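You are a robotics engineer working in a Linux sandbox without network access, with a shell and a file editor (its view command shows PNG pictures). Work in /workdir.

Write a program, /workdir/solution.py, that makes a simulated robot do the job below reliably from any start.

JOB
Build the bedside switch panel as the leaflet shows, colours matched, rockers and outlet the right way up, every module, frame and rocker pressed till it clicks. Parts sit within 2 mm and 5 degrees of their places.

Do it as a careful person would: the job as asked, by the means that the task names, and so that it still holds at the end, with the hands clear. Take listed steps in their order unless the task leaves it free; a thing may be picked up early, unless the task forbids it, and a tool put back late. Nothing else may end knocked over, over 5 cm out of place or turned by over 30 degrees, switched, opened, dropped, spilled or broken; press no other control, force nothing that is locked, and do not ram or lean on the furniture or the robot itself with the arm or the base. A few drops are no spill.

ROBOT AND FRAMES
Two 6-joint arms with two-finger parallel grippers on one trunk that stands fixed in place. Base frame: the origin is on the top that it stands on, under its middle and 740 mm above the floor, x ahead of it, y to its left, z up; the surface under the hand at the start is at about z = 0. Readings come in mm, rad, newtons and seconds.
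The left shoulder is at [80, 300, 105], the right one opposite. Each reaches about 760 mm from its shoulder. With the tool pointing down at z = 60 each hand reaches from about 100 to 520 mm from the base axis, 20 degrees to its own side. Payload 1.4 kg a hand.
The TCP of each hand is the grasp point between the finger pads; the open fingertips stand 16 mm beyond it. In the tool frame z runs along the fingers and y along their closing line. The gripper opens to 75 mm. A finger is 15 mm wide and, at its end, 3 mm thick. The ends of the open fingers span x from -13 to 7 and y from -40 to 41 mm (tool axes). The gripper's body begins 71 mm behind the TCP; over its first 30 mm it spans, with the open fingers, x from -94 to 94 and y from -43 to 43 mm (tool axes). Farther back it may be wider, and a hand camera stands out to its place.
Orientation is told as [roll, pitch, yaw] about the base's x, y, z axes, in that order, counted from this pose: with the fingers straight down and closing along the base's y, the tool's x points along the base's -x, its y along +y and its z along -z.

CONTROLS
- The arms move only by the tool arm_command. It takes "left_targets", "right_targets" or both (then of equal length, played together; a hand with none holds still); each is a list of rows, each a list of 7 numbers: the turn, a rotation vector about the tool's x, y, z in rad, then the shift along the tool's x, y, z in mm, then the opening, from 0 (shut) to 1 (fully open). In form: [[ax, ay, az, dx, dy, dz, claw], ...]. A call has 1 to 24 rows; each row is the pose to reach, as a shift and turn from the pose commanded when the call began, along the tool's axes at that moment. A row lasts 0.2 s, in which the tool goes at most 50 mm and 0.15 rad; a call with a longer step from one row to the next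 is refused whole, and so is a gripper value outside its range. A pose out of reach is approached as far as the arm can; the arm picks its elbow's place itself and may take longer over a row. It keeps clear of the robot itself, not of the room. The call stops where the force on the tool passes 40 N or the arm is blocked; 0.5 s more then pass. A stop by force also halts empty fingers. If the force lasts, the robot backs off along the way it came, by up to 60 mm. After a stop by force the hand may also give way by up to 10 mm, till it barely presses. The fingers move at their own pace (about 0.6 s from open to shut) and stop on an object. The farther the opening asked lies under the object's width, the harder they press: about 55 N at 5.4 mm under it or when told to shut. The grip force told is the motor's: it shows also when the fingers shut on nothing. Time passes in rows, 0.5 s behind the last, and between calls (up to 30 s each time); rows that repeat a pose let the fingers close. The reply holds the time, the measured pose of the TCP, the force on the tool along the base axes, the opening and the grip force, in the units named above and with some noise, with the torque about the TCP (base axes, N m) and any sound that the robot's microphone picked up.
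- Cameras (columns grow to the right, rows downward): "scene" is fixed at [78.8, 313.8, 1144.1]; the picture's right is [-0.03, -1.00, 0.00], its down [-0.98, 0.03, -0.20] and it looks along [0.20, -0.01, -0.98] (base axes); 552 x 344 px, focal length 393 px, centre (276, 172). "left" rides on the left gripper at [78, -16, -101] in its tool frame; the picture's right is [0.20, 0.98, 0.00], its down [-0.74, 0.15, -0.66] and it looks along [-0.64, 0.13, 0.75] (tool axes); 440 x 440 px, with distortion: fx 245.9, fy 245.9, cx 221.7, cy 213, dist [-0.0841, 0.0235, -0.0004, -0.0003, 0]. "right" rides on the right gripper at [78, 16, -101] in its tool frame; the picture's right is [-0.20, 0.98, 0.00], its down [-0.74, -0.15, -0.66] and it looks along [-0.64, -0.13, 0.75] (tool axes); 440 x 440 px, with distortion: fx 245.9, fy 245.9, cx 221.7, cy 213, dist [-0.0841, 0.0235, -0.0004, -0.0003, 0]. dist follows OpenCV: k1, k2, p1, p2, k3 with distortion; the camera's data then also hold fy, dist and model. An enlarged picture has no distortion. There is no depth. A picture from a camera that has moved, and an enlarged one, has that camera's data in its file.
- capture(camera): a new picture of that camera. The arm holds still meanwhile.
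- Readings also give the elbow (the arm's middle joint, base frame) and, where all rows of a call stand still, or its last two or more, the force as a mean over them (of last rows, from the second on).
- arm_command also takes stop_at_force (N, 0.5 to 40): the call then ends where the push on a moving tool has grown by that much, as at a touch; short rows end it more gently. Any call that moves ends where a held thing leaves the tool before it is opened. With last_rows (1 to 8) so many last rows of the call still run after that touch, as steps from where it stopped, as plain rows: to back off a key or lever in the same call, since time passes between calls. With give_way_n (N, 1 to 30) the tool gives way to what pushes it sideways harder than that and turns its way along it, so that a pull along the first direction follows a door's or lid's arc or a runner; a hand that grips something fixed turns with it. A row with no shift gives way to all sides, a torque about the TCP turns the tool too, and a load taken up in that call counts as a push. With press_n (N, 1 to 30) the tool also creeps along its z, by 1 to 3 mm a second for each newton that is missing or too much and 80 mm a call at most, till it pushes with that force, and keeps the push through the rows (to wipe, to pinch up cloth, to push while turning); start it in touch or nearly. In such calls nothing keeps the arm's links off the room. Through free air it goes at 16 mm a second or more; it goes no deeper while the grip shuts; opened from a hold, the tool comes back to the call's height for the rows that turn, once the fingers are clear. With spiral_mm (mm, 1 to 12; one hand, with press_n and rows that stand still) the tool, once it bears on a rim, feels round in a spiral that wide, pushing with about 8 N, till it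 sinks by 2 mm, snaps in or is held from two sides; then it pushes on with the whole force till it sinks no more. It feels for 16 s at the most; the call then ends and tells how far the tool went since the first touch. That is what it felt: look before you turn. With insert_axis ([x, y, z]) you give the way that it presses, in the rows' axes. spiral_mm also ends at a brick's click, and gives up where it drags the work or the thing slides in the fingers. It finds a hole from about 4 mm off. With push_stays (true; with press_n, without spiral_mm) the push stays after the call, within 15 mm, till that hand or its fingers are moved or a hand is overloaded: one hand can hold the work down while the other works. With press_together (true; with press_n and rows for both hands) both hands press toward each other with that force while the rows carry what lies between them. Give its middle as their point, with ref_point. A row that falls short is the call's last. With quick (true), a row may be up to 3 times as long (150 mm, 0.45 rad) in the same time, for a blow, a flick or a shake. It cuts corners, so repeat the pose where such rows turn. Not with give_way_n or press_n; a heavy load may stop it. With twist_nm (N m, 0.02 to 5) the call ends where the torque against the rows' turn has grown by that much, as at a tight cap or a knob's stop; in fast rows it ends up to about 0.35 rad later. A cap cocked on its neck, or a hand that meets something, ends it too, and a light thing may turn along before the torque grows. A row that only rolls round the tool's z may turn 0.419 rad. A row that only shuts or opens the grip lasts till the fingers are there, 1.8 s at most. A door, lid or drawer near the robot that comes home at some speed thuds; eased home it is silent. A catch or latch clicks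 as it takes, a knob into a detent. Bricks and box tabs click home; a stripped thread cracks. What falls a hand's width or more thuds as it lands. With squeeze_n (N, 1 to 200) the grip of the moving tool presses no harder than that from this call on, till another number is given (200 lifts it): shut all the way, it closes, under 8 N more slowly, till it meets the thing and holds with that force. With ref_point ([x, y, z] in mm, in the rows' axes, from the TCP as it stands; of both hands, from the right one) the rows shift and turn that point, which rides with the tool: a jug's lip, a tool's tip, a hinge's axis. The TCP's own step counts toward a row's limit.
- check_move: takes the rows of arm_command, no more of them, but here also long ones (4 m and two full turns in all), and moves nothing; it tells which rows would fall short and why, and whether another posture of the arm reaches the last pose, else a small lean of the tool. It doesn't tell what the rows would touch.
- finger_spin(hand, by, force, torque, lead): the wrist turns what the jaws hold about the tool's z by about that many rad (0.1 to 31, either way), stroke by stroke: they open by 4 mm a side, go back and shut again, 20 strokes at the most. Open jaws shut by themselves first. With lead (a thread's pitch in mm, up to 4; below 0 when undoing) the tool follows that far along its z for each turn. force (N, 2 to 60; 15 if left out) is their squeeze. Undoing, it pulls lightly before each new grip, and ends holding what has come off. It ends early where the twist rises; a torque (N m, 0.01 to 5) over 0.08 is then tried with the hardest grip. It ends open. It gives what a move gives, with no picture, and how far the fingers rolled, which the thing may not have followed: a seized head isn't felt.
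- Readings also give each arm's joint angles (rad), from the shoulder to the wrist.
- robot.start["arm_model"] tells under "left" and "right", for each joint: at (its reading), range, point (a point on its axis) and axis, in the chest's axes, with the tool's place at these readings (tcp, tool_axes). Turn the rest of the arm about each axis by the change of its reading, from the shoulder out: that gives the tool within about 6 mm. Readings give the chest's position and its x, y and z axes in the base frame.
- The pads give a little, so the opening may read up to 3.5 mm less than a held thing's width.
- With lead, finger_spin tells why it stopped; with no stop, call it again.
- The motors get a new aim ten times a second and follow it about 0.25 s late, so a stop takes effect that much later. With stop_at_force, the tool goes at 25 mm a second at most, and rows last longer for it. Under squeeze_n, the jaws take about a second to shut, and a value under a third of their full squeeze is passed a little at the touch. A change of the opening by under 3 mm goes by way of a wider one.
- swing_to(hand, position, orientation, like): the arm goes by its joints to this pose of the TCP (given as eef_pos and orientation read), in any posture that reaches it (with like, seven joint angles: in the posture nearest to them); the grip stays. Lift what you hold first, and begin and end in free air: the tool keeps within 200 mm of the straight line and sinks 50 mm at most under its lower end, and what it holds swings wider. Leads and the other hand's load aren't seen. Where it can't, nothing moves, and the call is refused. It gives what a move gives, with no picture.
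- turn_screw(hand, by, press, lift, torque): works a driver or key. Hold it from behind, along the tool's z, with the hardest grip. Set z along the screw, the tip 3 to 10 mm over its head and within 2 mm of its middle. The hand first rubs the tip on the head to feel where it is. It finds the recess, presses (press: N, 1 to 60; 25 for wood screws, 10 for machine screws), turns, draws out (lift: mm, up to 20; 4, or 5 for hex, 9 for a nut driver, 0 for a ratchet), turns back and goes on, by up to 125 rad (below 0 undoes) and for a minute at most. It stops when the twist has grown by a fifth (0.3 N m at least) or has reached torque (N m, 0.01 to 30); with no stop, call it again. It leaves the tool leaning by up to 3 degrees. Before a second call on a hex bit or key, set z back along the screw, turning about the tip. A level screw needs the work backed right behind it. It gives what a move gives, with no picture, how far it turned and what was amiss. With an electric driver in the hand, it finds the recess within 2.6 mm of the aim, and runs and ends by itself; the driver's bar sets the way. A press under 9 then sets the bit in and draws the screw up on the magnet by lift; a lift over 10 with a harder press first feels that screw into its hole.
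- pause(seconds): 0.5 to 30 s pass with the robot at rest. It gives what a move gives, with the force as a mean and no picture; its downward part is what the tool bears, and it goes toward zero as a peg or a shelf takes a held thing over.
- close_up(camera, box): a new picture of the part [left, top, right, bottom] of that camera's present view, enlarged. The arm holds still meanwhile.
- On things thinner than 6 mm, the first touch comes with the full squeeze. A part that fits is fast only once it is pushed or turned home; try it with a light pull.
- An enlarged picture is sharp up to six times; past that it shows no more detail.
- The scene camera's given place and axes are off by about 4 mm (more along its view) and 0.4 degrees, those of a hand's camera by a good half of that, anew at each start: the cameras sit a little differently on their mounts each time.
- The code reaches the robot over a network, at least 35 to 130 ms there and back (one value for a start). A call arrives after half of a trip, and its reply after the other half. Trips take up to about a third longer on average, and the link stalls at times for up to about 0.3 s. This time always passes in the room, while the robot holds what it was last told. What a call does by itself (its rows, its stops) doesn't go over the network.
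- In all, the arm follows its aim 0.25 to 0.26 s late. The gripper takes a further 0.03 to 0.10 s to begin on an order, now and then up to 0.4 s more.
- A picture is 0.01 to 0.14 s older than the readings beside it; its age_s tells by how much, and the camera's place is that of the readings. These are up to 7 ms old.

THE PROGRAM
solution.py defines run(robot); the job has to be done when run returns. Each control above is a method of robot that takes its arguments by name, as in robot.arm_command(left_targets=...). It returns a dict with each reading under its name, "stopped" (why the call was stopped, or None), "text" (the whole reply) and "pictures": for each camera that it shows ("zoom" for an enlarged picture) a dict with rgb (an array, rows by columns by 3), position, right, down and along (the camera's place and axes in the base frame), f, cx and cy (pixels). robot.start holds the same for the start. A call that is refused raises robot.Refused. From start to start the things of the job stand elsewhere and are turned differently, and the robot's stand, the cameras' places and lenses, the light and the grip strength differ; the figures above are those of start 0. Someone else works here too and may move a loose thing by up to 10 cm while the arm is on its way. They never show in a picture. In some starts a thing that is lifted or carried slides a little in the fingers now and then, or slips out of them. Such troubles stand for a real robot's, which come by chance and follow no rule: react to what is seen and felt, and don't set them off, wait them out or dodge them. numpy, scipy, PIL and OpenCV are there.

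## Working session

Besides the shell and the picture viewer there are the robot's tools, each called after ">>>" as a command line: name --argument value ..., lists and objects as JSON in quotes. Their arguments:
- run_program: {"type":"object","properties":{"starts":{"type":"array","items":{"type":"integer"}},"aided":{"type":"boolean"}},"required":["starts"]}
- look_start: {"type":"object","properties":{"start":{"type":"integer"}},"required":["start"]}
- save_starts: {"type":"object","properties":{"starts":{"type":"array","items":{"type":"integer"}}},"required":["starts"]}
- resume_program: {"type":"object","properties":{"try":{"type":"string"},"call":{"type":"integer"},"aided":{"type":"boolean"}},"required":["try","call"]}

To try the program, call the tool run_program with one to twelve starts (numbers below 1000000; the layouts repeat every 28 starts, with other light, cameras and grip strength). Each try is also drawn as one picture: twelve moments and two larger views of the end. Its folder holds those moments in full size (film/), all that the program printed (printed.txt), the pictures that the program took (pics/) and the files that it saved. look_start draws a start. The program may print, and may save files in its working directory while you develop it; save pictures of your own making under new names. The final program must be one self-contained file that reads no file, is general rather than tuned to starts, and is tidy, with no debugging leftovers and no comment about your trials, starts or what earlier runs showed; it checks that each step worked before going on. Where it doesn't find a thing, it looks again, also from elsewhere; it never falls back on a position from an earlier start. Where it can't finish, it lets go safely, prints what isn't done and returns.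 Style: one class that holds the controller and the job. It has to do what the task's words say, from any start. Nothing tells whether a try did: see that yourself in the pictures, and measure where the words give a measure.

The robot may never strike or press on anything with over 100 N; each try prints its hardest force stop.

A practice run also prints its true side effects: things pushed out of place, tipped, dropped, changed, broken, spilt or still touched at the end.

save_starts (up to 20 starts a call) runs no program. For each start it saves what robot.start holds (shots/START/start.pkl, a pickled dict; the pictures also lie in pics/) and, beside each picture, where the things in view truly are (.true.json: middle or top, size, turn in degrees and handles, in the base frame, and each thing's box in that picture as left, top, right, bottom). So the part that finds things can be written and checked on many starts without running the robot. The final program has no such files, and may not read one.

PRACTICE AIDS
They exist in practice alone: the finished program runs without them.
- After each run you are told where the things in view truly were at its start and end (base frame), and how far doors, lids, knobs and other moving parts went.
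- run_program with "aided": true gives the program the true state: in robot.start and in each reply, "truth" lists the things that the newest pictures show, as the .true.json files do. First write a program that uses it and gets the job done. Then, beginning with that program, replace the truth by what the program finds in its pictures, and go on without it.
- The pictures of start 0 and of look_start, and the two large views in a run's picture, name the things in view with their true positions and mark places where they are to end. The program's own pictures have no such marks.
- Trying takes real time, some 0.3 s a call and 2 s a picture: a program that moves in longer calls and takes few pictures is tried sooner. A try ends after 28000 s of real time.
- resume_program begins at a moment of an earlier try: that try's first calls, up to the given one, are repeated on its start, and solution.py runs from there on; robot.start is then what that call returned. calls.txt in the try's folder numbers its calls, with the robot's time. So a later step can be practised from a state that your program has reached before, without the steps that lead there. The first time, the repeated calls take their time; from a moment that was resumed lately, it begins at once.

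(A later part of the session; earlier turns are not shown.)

>>> run_program --starts '[68,69,70,71,72,73,74,75,76,77,78,79]' --aided true

```text
start 68: the program ran to its end; ended at 1372 s after 549 calls; force stops 0; side effects: none; picture: runs/027_start68/film.png
truly, at the start (base frame, mm): switch box middle [297.0, 110.0, 26.0], turned -90.0 degrees; red switch module middle [189.0, 397.0, 18.0], turned 87.0 degrees; do-not-disturb rocker middle [368.0, -244.0, 5.0], turned -72.0 degrees; green switch module middle [455.0, 450.0, 18.0], turned -105.0 degrees; make-up-room rocker middle [121.0, -71.0, 5.0], turned -129.0 degrees; blue switch module middle [478.0, 361.0, 18.0], turned 95.0 degrees; bed lamp rocker middle [243.0, -169.0, 5.0], turned 22.0 degrees; yellow switch module middle [100.0, 474.0, 18.0], turned -8.0 degrees; desk lamp rocker middle [312.0, -167.0, 5.0], turned 115.0 degrees; grey switch module middle [328.0, 383.0, 18.0], turned -95.0 degrees; master rocker middle [465.0, -173.0, 5.0], turned -74.0 degrees; outlet module middle [335.0, 451.0, 18.0], turned -90.0 degrees; cover frame middle [451.0, 281.0, 6.0], turned -75.0 degrees; cover frame middle [460.0, 163.0, 6.0], turned -96.0 degrees; cover frame middle [437.0, 53.0, 6.0], turned -90.0 degrees; cover frame middle [450.0, -63.0, 6.0], turned 61.0 degrees
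truly, at the end (base frame, mm): switch box middle [297.0, 110.0, 26.0], turned -90.0 degrees; red switch module middle [297.0, 250.0, 46.0], turned -90.0 degrees; do-not-disturb rocker middle [297.0, 250.0, 65.0], turned -89.0 degrees; green switch module middle [297.0, 228.0, 46.0], turned 90.0 degrees; make-up-room rocker middle [297.0, 228.0, 65.0], turned -90.0 degrees; blue switch module middle [297.0, 164.0, 46.0], turned -90.0 degrees; bed lamp rocker middle [297.0, 164.0, 65.0], turned -90.0 degrees; yellow switch module middle [297.0, 142.0, 46.0], turned -90.0 degrees; desk lamp rocker middle [297.0, 142.0, 65.0], turned -90.0 degrees; master rocker middle [297.0, 67.0, 65.0], turned -90.0 degrees; outlet module middle [297.0, -19.0, 46.0], turned -90.0 degrees; cover frame middle [297.0, 239.0, 58.0], turned -180.0 degrees; cover frame middle [297.0, 153.0, 58.0], turned 90.0 degrees; cover frame middle [297.0, 67.0, 58.0], turned 180.0 degrees; cover frame middle [297.0, -19.0, 58.0], turned -90.0 degrees; conditioner bottle middle [332.0, -395.0, 65.0], turned -90.0 degrees
The panel is built.

start 69: the program ran to its end; ended at 1481 s after 601 calls; force stops 0; side effects: none; picture: runs/027_start69/film.png
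truly, at the start (base frame, mm): switch box middle [285.0, 119.0, 26.0], turned -92.0 degrees; red switch module middle [235.0, 358.0, 18.0], turned 33.0 degrees; do-not-disturb rocker middle [381.0, -266.0, 5.0], turned 113.0 degrees; green switch module middle [441.0, 461.0, 18.0], turned -73.0 degrees; make-up-room rocker middle [297.0, -189.0, 5.0], turned -53.0 degrees; blue switch module middle [455.0, 363.0, 18.0], turned 62.0 degrees; bed lamp rocker middle [250.0, -127.0, 5.0], turned 100.0 degrees; yellow switch module middle [66.0, 477.0, 18.0], turned 128.0 degrees; desk lamp rocker middle [355.0, -153.0, 5.0], turned -166.0 degrees; grey switch module middle [355.0, 402.0, 18.0], turned -83.0 degrees; master rocker middle [554.0, -148.0, 5.0], turned 111.0 degrees; outlet module middle [285.0, 473.0, 18.0], turned 81.0 degrees; cover frame middle [425.0, 279.0, 6.0], turned -98.0 degrees; cover frame middle [437.0, 168.0, 6.0], turned -90.0 degrees; cover frame middle [440.0, 53.0, 6.0], turned 116.0 degrees; cover frame middle [437.0, -62.0, 6.0], turned -90.0 degrees
truly, at the end (base frame, mm): switch box middle [285.0, 119.0, 26.0], turned -92.0 degrees; red switch module middle [289.0, 259.0, 46.0], turned -92.0 degrees; do-not-disturb rocker middle [289.0, 259.0, 65.0], turned -91.0 degrees; green switch module middle [288.0, 236.0, 46.0], turned 88.0 degrees; make-up-room rocker middle [288.0, 236.0, 65.0], turned -92.0 degrees; blue switch module middle [286.0, 173.0, 46.0], turned -92.0 degrees; bed lamp rocker middle [286.0, 173.0, 65.0], turned -92.0 degrees; yellow switch module middle [285.0, 150.0, 46.0], turned -92.0 degrees; desk lamp rocker middle [285.0, 150.0, 65.0], turned -92.0 degrees; grey switch module middle [283.0, 76.0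, 46.0], turned 88.0 degrees; master rocker middle [283.0, 76.0, 65.0], turned -92.0 degrees; outlet module middle [281.0, -10.0, 46.0], turned -92.0 degrees; cover frame middle [289.0, 248.0, 58.0], turned 89.0 degrees; cover frame middle [286.0, 162.0, 58.0], turned 88.0 degrees; cover frame middle [284.0, 76.0, 58.0], turned 89.0 degrees; cover frame middle [281.0, -10.0, 58.0], turned -92.0 degrees
blue rocker: the fingers missed it
The panel is built.

start 70: the program ran to its end; ended at 1024 s after 463 calls; force stops 0; side effects: none; picture: runs/027_start70/film.png
truly, at the start (base frame, mm): switch box middle [301.0, 61.0, 26.0], turned -92.0 degrees; red switch module middle [166.0, 225.0, 18.0], turned 66.0 degrees; do-not-disturb rocker middle [379.0, -290.0, 5.0], turned 48.0 degrees; green switch module middle [403.0, 426.0, 18.0], turned 52.0 degrees; make-up-room rocker middle [149.0, -99.0, 5.0], turned 171.0 degrees; blue switch module middle [480.0, 335.0, 18.0], turned -89.0 degrees; bed lamp rocker middle [141.0, -242.0, 5.0], turned 134.0 degrees; yellow switch module middle [266.0, 319.0, 18.0], turned -89.0 degrees; desk lamp rocker middle [287.0, -269.0, 5.0], turned 139.0 degrees; grey switch module middle [342.0, 304.0, 18.0], turned -87.0 degrees; master rocker middle [479.0, -270.0, 5.0], turned -96.0 degrees; outlet module middle [326.0, 383.0, 18.0], turned 44.0 degrees; cover frame middle [450.0, 238.0, 6.0], turned -77.0 degrees; cover frame middle [476.0, 111.0, 6.0], turned -92.0 degrees; cover frame middle [479.0, 0.0, 6.0], turned -84.0 degrees; cover frame middle [454.0, -109.0, 6.0], turned -81.0 degrees
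truly, at the end (base frame, mm): switch box middle [301.0, 61.0, 26.0], turned -92.0 degrees; red switch module middle [306.0, 202.0, 46.0], turned 88.0 degrees; do-not-disturb rocker middle [306.0, 202.0, 65.0], turned -92.0 degrees; green switch module middle [305.0, 179.0, 46.0], turned -92.0 degrees; make-up-room rocker middle [305.0, 179.0, 65.0], turned -92.0 degrees; blue switch module middle [303.0, 116.0, 46.0], turned 88.0 degrees; bed lamp rocker middle [114.0, -244.0, 5.0], turned 120.0 degrees; yellow switch module middle [302.0, 93.0, 46.0], turned 88.0 degrees; desk lamp rocker middle [287.0, -269.0, 5.0], turned 139.0 degrees; grey switch module middle [300.0, 18.0, 46.0], turned 88.0 degrees; master rocker middle [479.0, -270.0, 5.0], turned -96.0 degrees; outlet module middle [297.0, -68.0, 46.0], turned -92.0 degrees; cover frame middle [306.0, 190.0, 58.0], turned 178.0 degrees; cover frame middle [303.0, 104.0, 58.0], turned 89.0 degrees; cover frame middle [300.0, 18.0, 58.0], turned 178.0 degrees; cover frame middle [297.0, -68.0, 58.0], turned -92.0 degrees
blue rocker: the fingers missed it
blue rocker: the arm would meet the robot there
blue rocker: right arm: right hand out of reach, approached as far as the arm can
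blue rocker: right arm: right hand out of reach, approached as far as the arm can
blue rocker: right arm: right hand out of reach, approached as far as the arm can
blue rocker: there is no grasp for it
blue rocker: right arm: right hand out of reach, approached as far as the arm can
blue rocker: right arm: right hand out of reach, approached as far as the arm can
blue rocker: right arm: right hand out of reach, approached as far as the arm can
blue rocker: right arm: right hand out of reach, approached as far as the arm can
Not done: blue rocker, yellow rocker, grey rocker

start 71: the program ran to its end; ended at 1212 s after 499 calls; force stops 0; side effects: none; picture: runs/027_start71/film.png
truly, at the start (base frame, mm): switch box middle [275.0, 314.0, 26.0], turned -98.0 degrees; red switch module middle [143.0, 506.0, 18.0], turned -124.0 degrees; do-not-disturb rocker middle [405.0, -58.0, 5.0], turned -87.0 degrees; green switch module middle [432.0, 669.0, 18.0], turned -159.0 degrees; make-up-room rocker middle [104.0, 87.0, 5.0], turned 100.0 degrees; blue switch module middle [440.0, 609.0, 18.0], turned -105.0 degrees; bed lamp rocker middle [276.0, -43.0, 5.0], turned 142.0 degrees; yellow switch module middle [173.0, 668.0, 18.0], turned -31.0 degrees; desk lamp rocker middle [277.0, 57.0, 5.0], turned -19.0 degrees; grey switch module middle [310.0, 589.0, 18.0], turned 60.0 degrees; master rocker middle [469.0, 9.0, 5.0], turned -29.0 degrees; outlet module middle [256.0, 674.0, 18.0], turned -176.0 degrees; cover frame middle [435.0, 499.0, 6.0], turned -89.0 degrees; cover frame middle [432.0, 378.0, 6.0], turned -94.0 degrees; cover frame middle [417.0, 261.0, 6.0], turned -89.0 degrees; cover frame middle [426.0, 145.0, 6.0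], turned -88.0 degrees
truly, at the end (base frame, mm): switch box middle [275.0, 314.0, 26.0], turned -98.0 degrees; do-not-disturb rocker middle [293.0, 453.0, 65.0], turned -96.0 degrees; green switch module middle [290.0, 430.0, 46.0], turned -98.0 degrees; make-up-room rocker middle [290.0, 430.0, 65.0], turned -97.0 degrees; blue switch module middle [282.0, 367.0, 46.0], turned -97.0 degrees; bed lamp rocker middle [282.0, 367.0, 65.0], turned -98.0 degrees; yellow switch module middle [279.0, 345.0, 46.0], turned 82.0 degrees; desk lamp rocker middle [279.0, 345.0, 65.0], turned -98.0 degrees; grey switch module middle [269.0, 271.0, 46.0], turned -98.0 degrees; master rocker middle [269.0, 271.0, 65.0], turned -98.0 degrees; outlet module middle [258.0, 186.0, 46.0], turned -97.0 degrees; cover frame middle [292.0, 441.0, 58.0], turned -97.0 degrees; cover frame middle [280.0, 356.0, 58.0], turned -98.0 degrees; cover frame middle [269.0, 271.0, 58.0], turned 173.0 degrees; cover frame middle [258.0, 186.0, 58.0], turned -98.0 degrees; drip grid middle [322.0, -123.0, 13.0], turned 0.0 degrees
The panel is built.

start 72: the program ran to its end; ended at 1221 s after 513 calls; force stops 0; side effects: none; picture: runs/027_start72/film.png
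truly, at the start (base frame, mm): switch box middle [284.0, 303.0, 26.0], turned -87.0 degrees; red switch module middle [174.0, 541.0, 18.0], turned 35.0 degrees; do-not-disturb rocker middle [310.0, -56.0, 5.0], turned 13.0 degrees; green switch module middle [506.0, 638.0, 18.0], turned -31.0 degrees; make-up-room rocker middle [260.0, 65.0, 5.0], turned 91.0 degrees; blue switch module middle [432.0, 585.0, 18.0], turned -85.0 degrees; bed lamp rocker middle [161.0, -13.0, 5.0], turned -162.0 degrees; yellow switch module middle [281.0, 643.0, 18.0], turned -2.0 degrees; desk lamp rocker middle [358.0, 76.0, 5.0], turned -105.0 degrees; grey switch module middle [331.0, 571.0, 18.0], turned 119.0 degrees; master rocker middle [446.0, 22.0, 5.0], turned -71.0 degrees; outlet module middle [363.0, 665.0, 18.0], turned 7.0 degrees; cover frame middle [445.0, 488.0, 6.0], turned -92.0 degrees; cover frame middle [457.0, 356.0, 6.0], turned -96.0 degrees; cover frame middle [459.0, 237.0, 6.0], turned -80.0 degrees; cover frame middle [472.0, 127.0, 6.0], turned -178.0 degrees
truly, at the end (base frame, mm): switch box middle [284.0, 303.0, 26.0], turned -87.0 degrees; do-not-disturb rocker middle [276.0, 443.0, 65.0], turned -86.0 degrees; green switch module middle [277.0, 420.0, 46.0], turned 94.0 degrees; make-up-room rocker middle [277.0, 420.0, 65.0], turned -87.0 degrees; blue switch module middle [281.0, 357.0, 46.0], turned 94.0 degrees; bed lamp rocker middle [281.0, 357.0, 65.0], turned -86.0 degrees; desk lamp rocker middle [282.0, 334.0, 65.0], turned -87.0 degrees; grey switch module middle [287.0, 260.0, 46.0], turned -86.0 degrees; master rocker middle [287.0, 260.0, 65.0], turned -87.0 degrees; outlet module middle [292.0, 174.0, 46.0], turned -87.0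 degrees; cover frame middle [276.0, 432.0, 58.0], turned -86.0 degrees; cover frame middle [281.0, 346.0, 58.0], turned 93.0 degrees; cover frame middle [287.0, 260.0, 58.0], turned -177.0 degrees; cover frame middle [292.0, 174.0, 58.0], turned -176.0 degrees; drip grid middle [322.0, -123.0, 13.0], turned 0.0 degrees; shampoo bottle middle [252.0, -195.0, 65.0], turned -90.0 degrees
The panel is built.

start 73: the program ran to its end; ended at 1431 s after 566 calls; force stops 0; side effects: none; picture: runs/027_start73/film.png
truly, at the start (base frame, mm): switch box middle [247.0, -8.0, 26.0], turned -109.0 degrees; red switch module middle [248.0, 263.0, 18.0], turned -65.0 degrees; do-not-disturb rocker middle [376.0, -326.0, 5.0], turned -163.0 degrees; green switch module middle [371.0, 315.0, 18.0], turned 136.0 degrees; make-up-room rocker middle [227.0, -260.0, 5.0], turned 163.0 degrees; blue switch module middle [392.0, 240.0, 18.0], turned 171.0 degrees; bed lamp rocker middle [301.0, -324.0, 5.0], turned 85.0 degrees; yellow switch module middle [305.0, 364.0, 18.0], turned -166.0 degrees; desk lamp rocker middle [366.0, -248.0, 5.0], turned -17.0 degrees; grey switch module middle [336.0, 248.0, 18.0], turned -81.0 degrees; master rocker middle [468.0, -266.0, 5.0], turned -9.0 degrees; outlet module middle [226.0, 342.0, 18.0], turned -84.0 degrees; cover frame middle [469.0, 174.0, 6.0], turned 173.0 degrees; cover frame middle [426.0, 67.0, 6.0], turned -90.0 degrees; cover frame middle [457.0, -45.0, 6.0], turned -96.0 degrees; cover frame middle [462.0, -161.0, 6.0], turned -82.0 degrees
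truly, at the end (base frame, mm): switch box middle [247.0, -8.0, 26.0], turned -109.0 degrees; red switch module middle [293.0, 125.0, 46.0], turned 71.0 degrees; do-not-disturb rocker middle [293.0, 125.0, 65.0], turned -109.0 degrees; green switch module middle [285.0, 104.0, 46.0], turned -109.0 degrees; make-up-room rocker middle [285.0, 104.0, 65.0], turned -109.0 degrees; blue switch module middle [265.0, 44.0, 46.0], turned 71.0 degrees; bed lamp rocker middle [265.0, 44.0, 65.0], turned -109.0 degrees; yellow switch module middle [257.0, 22.0, 46.0], turned 71.0 degrees; desk lamp rocker middle [257.0, 22.0, 65.0], turned -109.0 degrees; grey switch module middle [233.0, -49.0, 46.0], turned -109.0 degrees; master rocker middle [233.0, -49.0, 65.0], turned -109.0 degrees; outlet module middle [205.0, -130.0, 46.0], turned -109.0 degrees; cover frame middle [289.0, 114.0, 58.0], turned -19.0 degrees; cover frame middle [261.0, 33.0, 58.0], turned 161.0 degrees; cover frame middle [233.0, -48.0, 58.0], turned -109.0 degrees; cover frame middle [205.0, -130.0, 58.0], turned 161.0 degrees
The panel is built.

start 74: the program ran to its end; ended at 1443 s after 575 calls; force stops 1, the hardest at 40 N; side effects: none; picture: runs/027_start74/film.png
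truly, at the start (base frame, mm): switch box middle [279.0, 302.0, 26.0], turned -89.0 degrees; red switch module middle [160.0, 494.0, 18.0], turned 88.0 degrees; do-not-disturb rocker middle [442.0, -26.0, 5.0], turned -35.0 degrees; green switch module middle [457.0, 654.0, 18.0], turned -121.0 degrees; make-up-room rocker middle [127.0, 164.0, 5.0], turned -93.0 degrees; blue switch module middle [364.0, 570.0, 18.0], turned 98.0 degrees; bed lamp rocker middle [232.0, -55.0, 5.0], turned 101.0 degrees; yellow switch module middle [148.0, 619.0, 18.0], turned -64.0 degrees; desk lamp rocker middle [318.0, 25.0, 5.0], turned 100.0 degrees; grey switch module middle [237.0, 587.0, 18.0], turned 91.0 degrees; master rocker middle [553.0, 37.0, 5.0], turned -65.0 degrees; outlet module middle [321.0, 649.0, 18.0], turned 128.0 degrees; cover frame middle [452.0, 474.0, 6.0], turned -101.0 degrees; cover frame middle [434.0, 356.0, 6.0], turned -93.0 degrees; cover frame middle [418.0, 245.0, 6.0], turned -80.0 degrees; cover frame middle [424.0, 123.0, 6.0], turned -81.0 degrees
truly, at the end (base frame, mm): switch box middle [278.0, 302.0, 26.0], turned -89.0 degrees; do-not-disturb rocker middle [276.0, 442.0, 65.0], turned -89.0 degrees; make-up-room rocker middle [276.0, 420.0, 65.0], turned -89.0 degrees; bed lamp rocker middle [277.0, 356.0, 65.0], turned -89.0 degrees; yellow switch module middle [278.0, 334.0, 46.0], turned -89.0 degrees; desk lamp rocker middle [278.0, 334.0, 65.0], turned -89.0 degrees; grey switch module middle [279.0, 259.0, 46.0], turned 91.0 degrees; master rocker middle [279.0, 259.0, 65.0], turned -89.0 degrees; outlet module middle [280.0, 173.0, 46.0], turned -89.0 degrees; cover frame middle [276.0, 431.0, 58.0], turned 91.0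 degrees; cover frame middle [277.0, 345.0, 58.0], turned -89.0 degrees; cover frame middle [279.0, 259.0, 58.0], turned -179.0 degrees; cover frame middle [280.0, 173.0, 58.0], turned -179.0 degrees; drip grid middle [322.0, -123.0, 13.0], turned 0.0 degrees; conditioner bottle middle [332.0, -195.0, 65.0], turned -90.0 degrees; shampoo bottle middle [252.0, -195.0, 65.0], turned -90.0 degrees
yellow module: left arm: stopped in row 12 (left hand): the force on the tool passed its limit at 40 N (the readings are from after the stop); the commanded pose is now the measured one
The panel is built.

start 75: the program ran to its end; ended at 1565 s after 623 calls; force stops 0; side effects: none; picture: runs/027_start75/film.png
truly, at the start (base frame, mm): switch box middle [297.0, 16.0, 26.0], turned -88.0 degrees; red switch module middle [203.0, 272.0, 18.0], turned -112.0 degrees; do-not-disturb rocker middle [355.0, -324.0, 5.0], turned -40.0 degrees; green switch module middle [398.0, 286.0, 18.0], turned 25.0 degrees; make-up-room rocker middle [153.0, -167.0, 5.0], turned -147.0 degrees; blue switch module middle [504.0, 292.0, 18.0], turned 131.0 degrees; bed lamp rocker middle [263.0, -275.0, 5.0], turned -97.0 degrees; yellow switch module middle [263.0, 355.0, 18.0], turned 56.0 degrees; desk lamp rocker middle [386.0, -255.0, 5.0], turned -26.0 degrees; grey switch module middle [317.0, 283.0, 18.0], turned -55.0 degrees; master rocker middle [495.0, -297.0, 5.0], turned -59.0 degrees; outlet module middle [355.0, 384.0, 18.0], turned -122.0 degrees; cover frame middle [446.0, 181.0, 6.0], turned 22.0 degrees; cover frame middle [424.0, 67.0, 6.0], turned -90.0 degrees; cover frame middle [454.0, -43.0, 6.0], turned -74.0 degrees; cover frame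 middle [455.0, -153.0, 6.0], turned -91.0 degrees
truly, at the end (base frame, mm): switch box middle [297.0, 16.0, 26.0], turned -88.0 degrees; red switch module middle [294.0, 157.0, 46.0], turned 91.0 degrees; do-not-disturb rocker middle [294.0, 157.0, 65.0], turned -88.0 degrees; green switch module middle [294.0, 134.0, 46.0], turned -88.0 degrees; make-up-room rocker middle [294.0, 134.0, 65.0], turned -89.0 degrees; blue switch module middle [296.0, 71.0, 46.0], turned 92.0 degrees; bed lamp rocker middle [296.0, 71.0, 65.0], turned -88.0 degrees; yellow switch module middle [297.0, 48.0, 46.0], turned -88.0 degrees; desk lamp rocker middle [297.0, 48.0, 65.0], turned -88.0 degrees; grey switch module middle [298.0, -27.0, 46.0], turned -88.0 degrees; master rocker middle [298.0, -27.0, 65.0], turned -88.0 degrees; outlet module middle [301.0, -113.0, 46.0], turned -88.0 degrees; cover frame middle [294.0, 145.0, 58.0], turned 2.0 degrees; cover frame middle [296.0, 59.0, 58.0], turned -178.0 degrees; cover frame middle [298.0, -27.0, 58.0], turned -89.0 degrees; cover frame middle [301.0, -113.0, 58.0], turned -88.0 degrees
The panel is built.

start 76: the program ran to its end; ended at 1443 s after 566 calls; force stops 0; side effects: none; picture: runs/027_start76/film.png
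truly, at the start (base frame, mm): switch box middle [270.0, 93.0, 26.0], turned -93.0 degrees; red switch module middle [240.0, 329.0, 18.0], turned -115.0 degrees; do-not-disturb rocker middle [373.0, -268.0, 5.0], turned -149.0 degrees; green switch module middle [291.0, 389.0, 18.0], turned -78.0 degrees; make-up-room rocker middle [123.0, -5.0, 5.0], turned 77.0 degrees; blue switch module middle [575.0, 361.0, 18.0], turned 0.0 degrees; bed lamp rocker middle [85.0, -177.0, 5.0], turned -163.0 degrees; yellow switch module middle [165.0, 435.0, 18.0], turned 57.0 degrees; grey switch module middle [354.0, 348.0, 18.0], turned -94.0 degrees; master rocker middle [477.0, -178.0, 5.0], turned -91.0 degrees; outlet module middle [430.0, 411.0, 18.0], turned -119.0 degrees; cover frame middle [437.0, 282.0, 6.0], turned -90.0 degrees; cover frame middle [436.0, 180.0, 6.0], turned -90.0 degrees; cover frame middle [430.0, 61.0, 6.0], turned -101.0 degrees; cover frame middle [412.0, -63.0, 6.0], turned -92.0 degrees; body wash bottle middle [412.0, -395.0, 65.0], turned -90.0 degrees
truly, at the end (base frame, mm): switch box middle [270.0, 93.0, 26.0], turned -93.0 degrees; red switch module middle [278.0, 233.0, 46.0], turned 87.0 degrees; do-not-disturb rocker middle [278.0, 233.0, 65.0], turned -93.0 degrees; green switch module middle [276.0, 210.0, 46.0], turned 87.0 degrees; make-up-room rocker middle [276.0, 210.0, 65.0], turned -93.0 degrees; blue switch module middle [273.0, 147.0, 46.0], turned -93.0 degrees; bed lamp rocker middle [273.0, 147.0, 65.0], turned -93.0 degrees; yellow switch module middle [272.0, 124.0, 46.0], turned 87.0 degrees; desk lamp rocker middle [272.0, 124.0, 65.0], turned -94.0 degrees; grey switch module middle [268.0, 50.0, 46.0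], turned 87.0 degrees; master rocker middle [268.0, 50.0, 65.0], turned -93.0 degrees; outlet module middle [264.0, -36.0, 46.0], turned -93.0 degrees; cover frame middle [277.0, 222.0, 58.0], turned -93.0 degrees; cover frame middle [273.0, 136.0, 58.0], turned 87.0 degrees; cover frame middle [268.0, 50.0, 58.0], turned 87.0 degrees; cover frame middle [264.0, -36.0, 58.0], turned -93.0 degrees
outlet: left arm: stopped in row 6 (left hand): the held thing left the tool; the commanded pose is now the measured one
frame 1: left arm: stopped in row 1 (left hand): the held thing left the tool; the commanded pose is now the measured one
blue rocker: the spot for it is not free
The panel is built.

start 77: the program ran to its end; ended at 1154 s after 481 calls; force stops 0; side effects: none; picture: runs/027_start77/film.png
truly, at the start (base frame, mm): switch box middle [259.0, 312.0, 26.0], turned -82.0 degrees; red switch module middle [105.0, 504.0, 18.0], turned 65.0 degrees; do-not-disturb rocker middle [382.0, -18.0, 5.0], turned -117.0 degrees; green switch module middle [393.0, 686.0, 18.0], turned -172.0 degrees; make-up-room rocker middle [161.0, 80.0, 5.0], turned 75.0 degrees; blue switch module middle [422.0, 590.0, 18.0], turned 78.0 degrees; bed lamp rocker middle [251.0, -36.0, 5.0], turned 59.0 degrees; yellow switch module middle [177.0, 571.0, 18.0], turned -134.0 degrees; desk lamp rocker middle [277.0, 74.0, 5.0], turned -51.0 degrees; grey switch module middle [337.0, 555.0, 18.0], turned -90.0 degrees; master rocker middle [467.0, 17.0, 5.0], turned -55.0 degrees; outlet module middle [270.0, 579.0, 18.0], turned -113.0 degrees; cover frame middle [435.0, 488.0, 6.0], turned 145.0 degrees; cover frame middle [449.0, 367.0, 6.0],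 turned -96.0 degrees; cover frame middle [464.0, 256.0, 6.0], turned -83.0 degrees; cover frame middle [475.0, 133.0, 6.0], turned -91.0 degrees
truly, at the end (base frame, mm): switch box middle [259.0, 312.0, 26.0], turned -82.0 degrees; red switch module middle [240.0, 452.0, 46.0], turned -82.0 degrees; do-not-disturb rocker middle [240.0, 452.0, 65.0], turned -82.0 degrees; green switch module middle [244.0, 429.0, 46.0], turned 98.0 degrees; make-up-room rocker middle [244.0, 429.0, 65.0], turned -82.0 degrees; blue switch module middle [252.0, 366.0, 46.0], turned -82.0 degrees; bed lamp rocker middle [252.0, 366.0, 65.0], turned -82.0 degrees; yellow switch module middle [255.0, 344.0, 46.0], turned 98.0 degrees; desk lamp rocker middle [255.0, 344.0, 65.0], turned -83.0 degrees; grey switch module middle [265.0, 270.0, 46.0], turned -82.0 degrees; master rocker middle [265.0, 270.0, 65.0], turned -83.0 degrees; outlet module middle [276.0, 185.0, 46.0], turned -82.0 degrees; cover frame middle [242.0, 440.0, 58.0], turned 7.0 degrees; cover frame middle [253.0, 355.0, 58.0], turned -173.0 degrees; cover frame middle [265.0, 270.0, 58.0], turned -172.0 degrees; cover frame middle [276.0, 185.0, 58.0], turned -82.0 degrees
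The panel is built.

start 78: the program ran to its end; ended at 2590 s after 1072 calls; force stops 1, the hardest at 41 N; side effects: none; picture: runs/027_start78/film.png
truly, at the start (base frame, mm): switch box middle [290.0, 10.0, 26.0], turned -90.0 degrees; red switch module middle [139.0, 186.0, 18.0], turned -176.0 degrees; do-not-disturb rocker middle [305.0, -316.0, 5.0], turned 145.0 degrees; green switch module middle [574.0, 297.0, 18.0], turned 115.0 degrees; make-up-room rocker middle [271.0, -229.0, 5.0], turned 165.0 degrees; blue switch module middle [353.0, 253.0, 18.0], turned -94.0 degrees; bed lamp rocker middle [234.0, -338.0, 5.0], turned 145.0 degrees; yellow switch module middle [145.0, 326.0, 18.0], turned -55.0 degrees; desk lamp rocker middle [383.0, -221.0, 5.0], turned 4.0 degrees; grey switch module middle [397.0, 164.0, 18.0], turned -94.0 degrees; master rocker middle [446.0, -281.0, 5.0], turned 143.0 degrees; outlet module middle [468.0, 386.0, 18.0], turned 152.0 degrees; cover frame middle [481.0, 198.0, 6.0], turned -93.0 degrees; cover frame middle [458.0, 64.0, 6.0], turned 113.0 degrees; cover frame middle [423.0, -59.0, 6.0], turned -93.0 degrees; cover frame middle [457.0, -168.0, 6.0], turned -96.0 degrees
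truly, at the end (base frame, mm): switch box middle [290.0, 10.0, 26.0], turned -90.0 degrees; do-not-disturb rocker middle [290.0, 150.0, 65.0], turned -90.0 degrees; make-up-room rocker middle [290.0, 127.0, 65.0], turned -90.0 degrees; blue switch module middle [290.0, 64.0, 46.0], turned 90.0 degrees; bed lamp rocker middle [420.0, 137.0, 5.0], turned 173.0 degrees; yellow switch module middle [290.0, 41.0, 46.0], turned -90.0 degrees; desk lamp rocker middle [389.0, 131.0, 5.0], turned 172.0 degrees; grey switch module middle [146.0, -401.0, 22.0], turned 4.0 degrees; master rocker middle [127.0, -402.0, 23.0], turned 10.0 degrees; outlet module middle [289.0, -119.0, 46.0], turned -90.0 degrees; cover frame middle [290.0, 139.0, 58.0], turned 90.0 degrees; cover frame middle [290.0, 53.0, 58.0], turned 0.0 degrees; cover frame middle [290.0, -33.0, 58.0], turned -90.0 degrees; cover frame middle [289.0, -119.0, 58.0], turned 180.0 degrees; drip grid middle [322.0, -423.0, 13.0], turned 0.0 degrees; conditioner bottle middle [332.0, -495.0, 65.0], turned -90.0 degrees
grey rocker: right arm: stopped in row 3 (right hand): the force on the tool passed its limit at 41 N (the readings are from after the stop); the commanded pose is now the measured one
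grey rocker: the fingers met something
grey rocker: the fingers missed it
grey rocker: the fingers missed it
grey rocker: the fingers missed it
Not done: grey rocker

start 79: the program ran to its end; ended at 1185 s after 502 calls; force stops 0; side effects: none; picture: runs/027_start79/film.png
truly, at the start (base frame, mm): switch box middle [296.0, 325.0, 26.0], turned -90.0 degrees; red switch module middle [168.0, 480.0, 18.0], turned 101.0 degrees; do-not-disturb rocker middle [189.0, 55.0, 5.0], turned -14.0 degrees; green switch module middle [471.0, 653.0, 18.0], turned -116.0 degrees; make-up-room rocker middle [276.0, 60.0, 5.0], turned -29.0 degrees; blue switch module middle [418.0, 593.0, 18.0], turned -102.0 degrees; bed lamp rocker middle [256.0, -31.0, 5.0], turned 57.0 degrees; yellow switch module middle [122.0, 614.0, 18.0], turned 32.0 degrees; desk lamp rocker middle [364.0, 57.0, 5.0], turned 10.0 degrees; grey switch module middle [299.0, 573.0, 18.0], turned 97.0 degrees; master rocker middle [532.0, 16.0, 5.0], turned 94.0 degrees; outlet module middle [318.0, 659.0, 18.0], turned 37.0 degrees; cover frame middle [432.0, 498.0, 6.0], turned -86.0 degrees; cover frame middle [423.0, 360.0, 6.0], turned 0.0 degrees; cover frame middle [432.0, 250.0, 6.0], turned -77.0 degrees; cover frame middle [436.0, 99.0, 6.0], turned -89.0 degrees
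truly, at the end (base frame, mm): switch box middle [296.0, 325.0, 26.0], turned -90.0 degrees; red switch module middle [296.0, 466.0, 46.0], turned 90.0 degrees; do-not-disturb rocker middle [296.0, 465.0, 65.0], turned -90.0 degrees; green switch module middle [296.0, 443.0, 46.0], turned 90.0 degrees; make-up-room rocker middle [296.0, 443.0, 65.0], turned -90.0 degrees; blue switch module middle [296.0, 380.0, 46.0], turned 90.0 degrees; bed lamp rocker middle [296.0, 380.0, 65.0], turned -91.0 degrees; yellow switch module middle [296.0, 357.0, 46.0], turned 90.0 degrees; desk lamp rocker middle [296.0, 357.0, 65.0], turned -90.0 degrees; grey switch module middle [297.0, 282.0, 46.0], turned 90.0 degrees; master rocker middle [297.0, 282.0, 65.0], turned -89.0 degrees; outlet module middle [297.0, 196.0, 46.0], turned -90.0 degrees; cover frame middle [296.0, 454.0, 58.0], turned -180.0 degrees; cover frame middle [296.0, 368.0, 58.0], turned -89.0 degrees; cover frame middle [297.0, 282.0, 58.0], turned -180.0 degrees; cover frame middle [297.0, 196.0, 58.0], turned -90.0 degrees
The panel is built.
```

```bash
cd /workdir && ls && wc -l src/*.py
```

```text
a.py
around.sh
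build.sh
cal.py
core.py
crop.py
dev.py
dims.py
drop.py
ed.py
exp0.py
extra.json
h1.py
h2.py
h3.py
h4.py
h5.py
h6.py
h7.py
harvest.py
lg.sh
lib0.py
mk.sh
mont.py
o1.py
o2.py
o3.npy
o3.py
o4.py
old
pics
pr.sh
refine.py
runs
shots
solution.py
src
start0
stats.py
sv.py
t1.py
t2.py
t3.py
t4.py
t5.py
t6.py
tail.py
tools.py
v
vis0.py
x1.py
x2.py
x3.py
  217 src/p1.py
  242 src/p2.py
  277 src/p3.py
  274 src/p4.py
  260 src/p5.py
  370 src/p6.py
 1640 total
```

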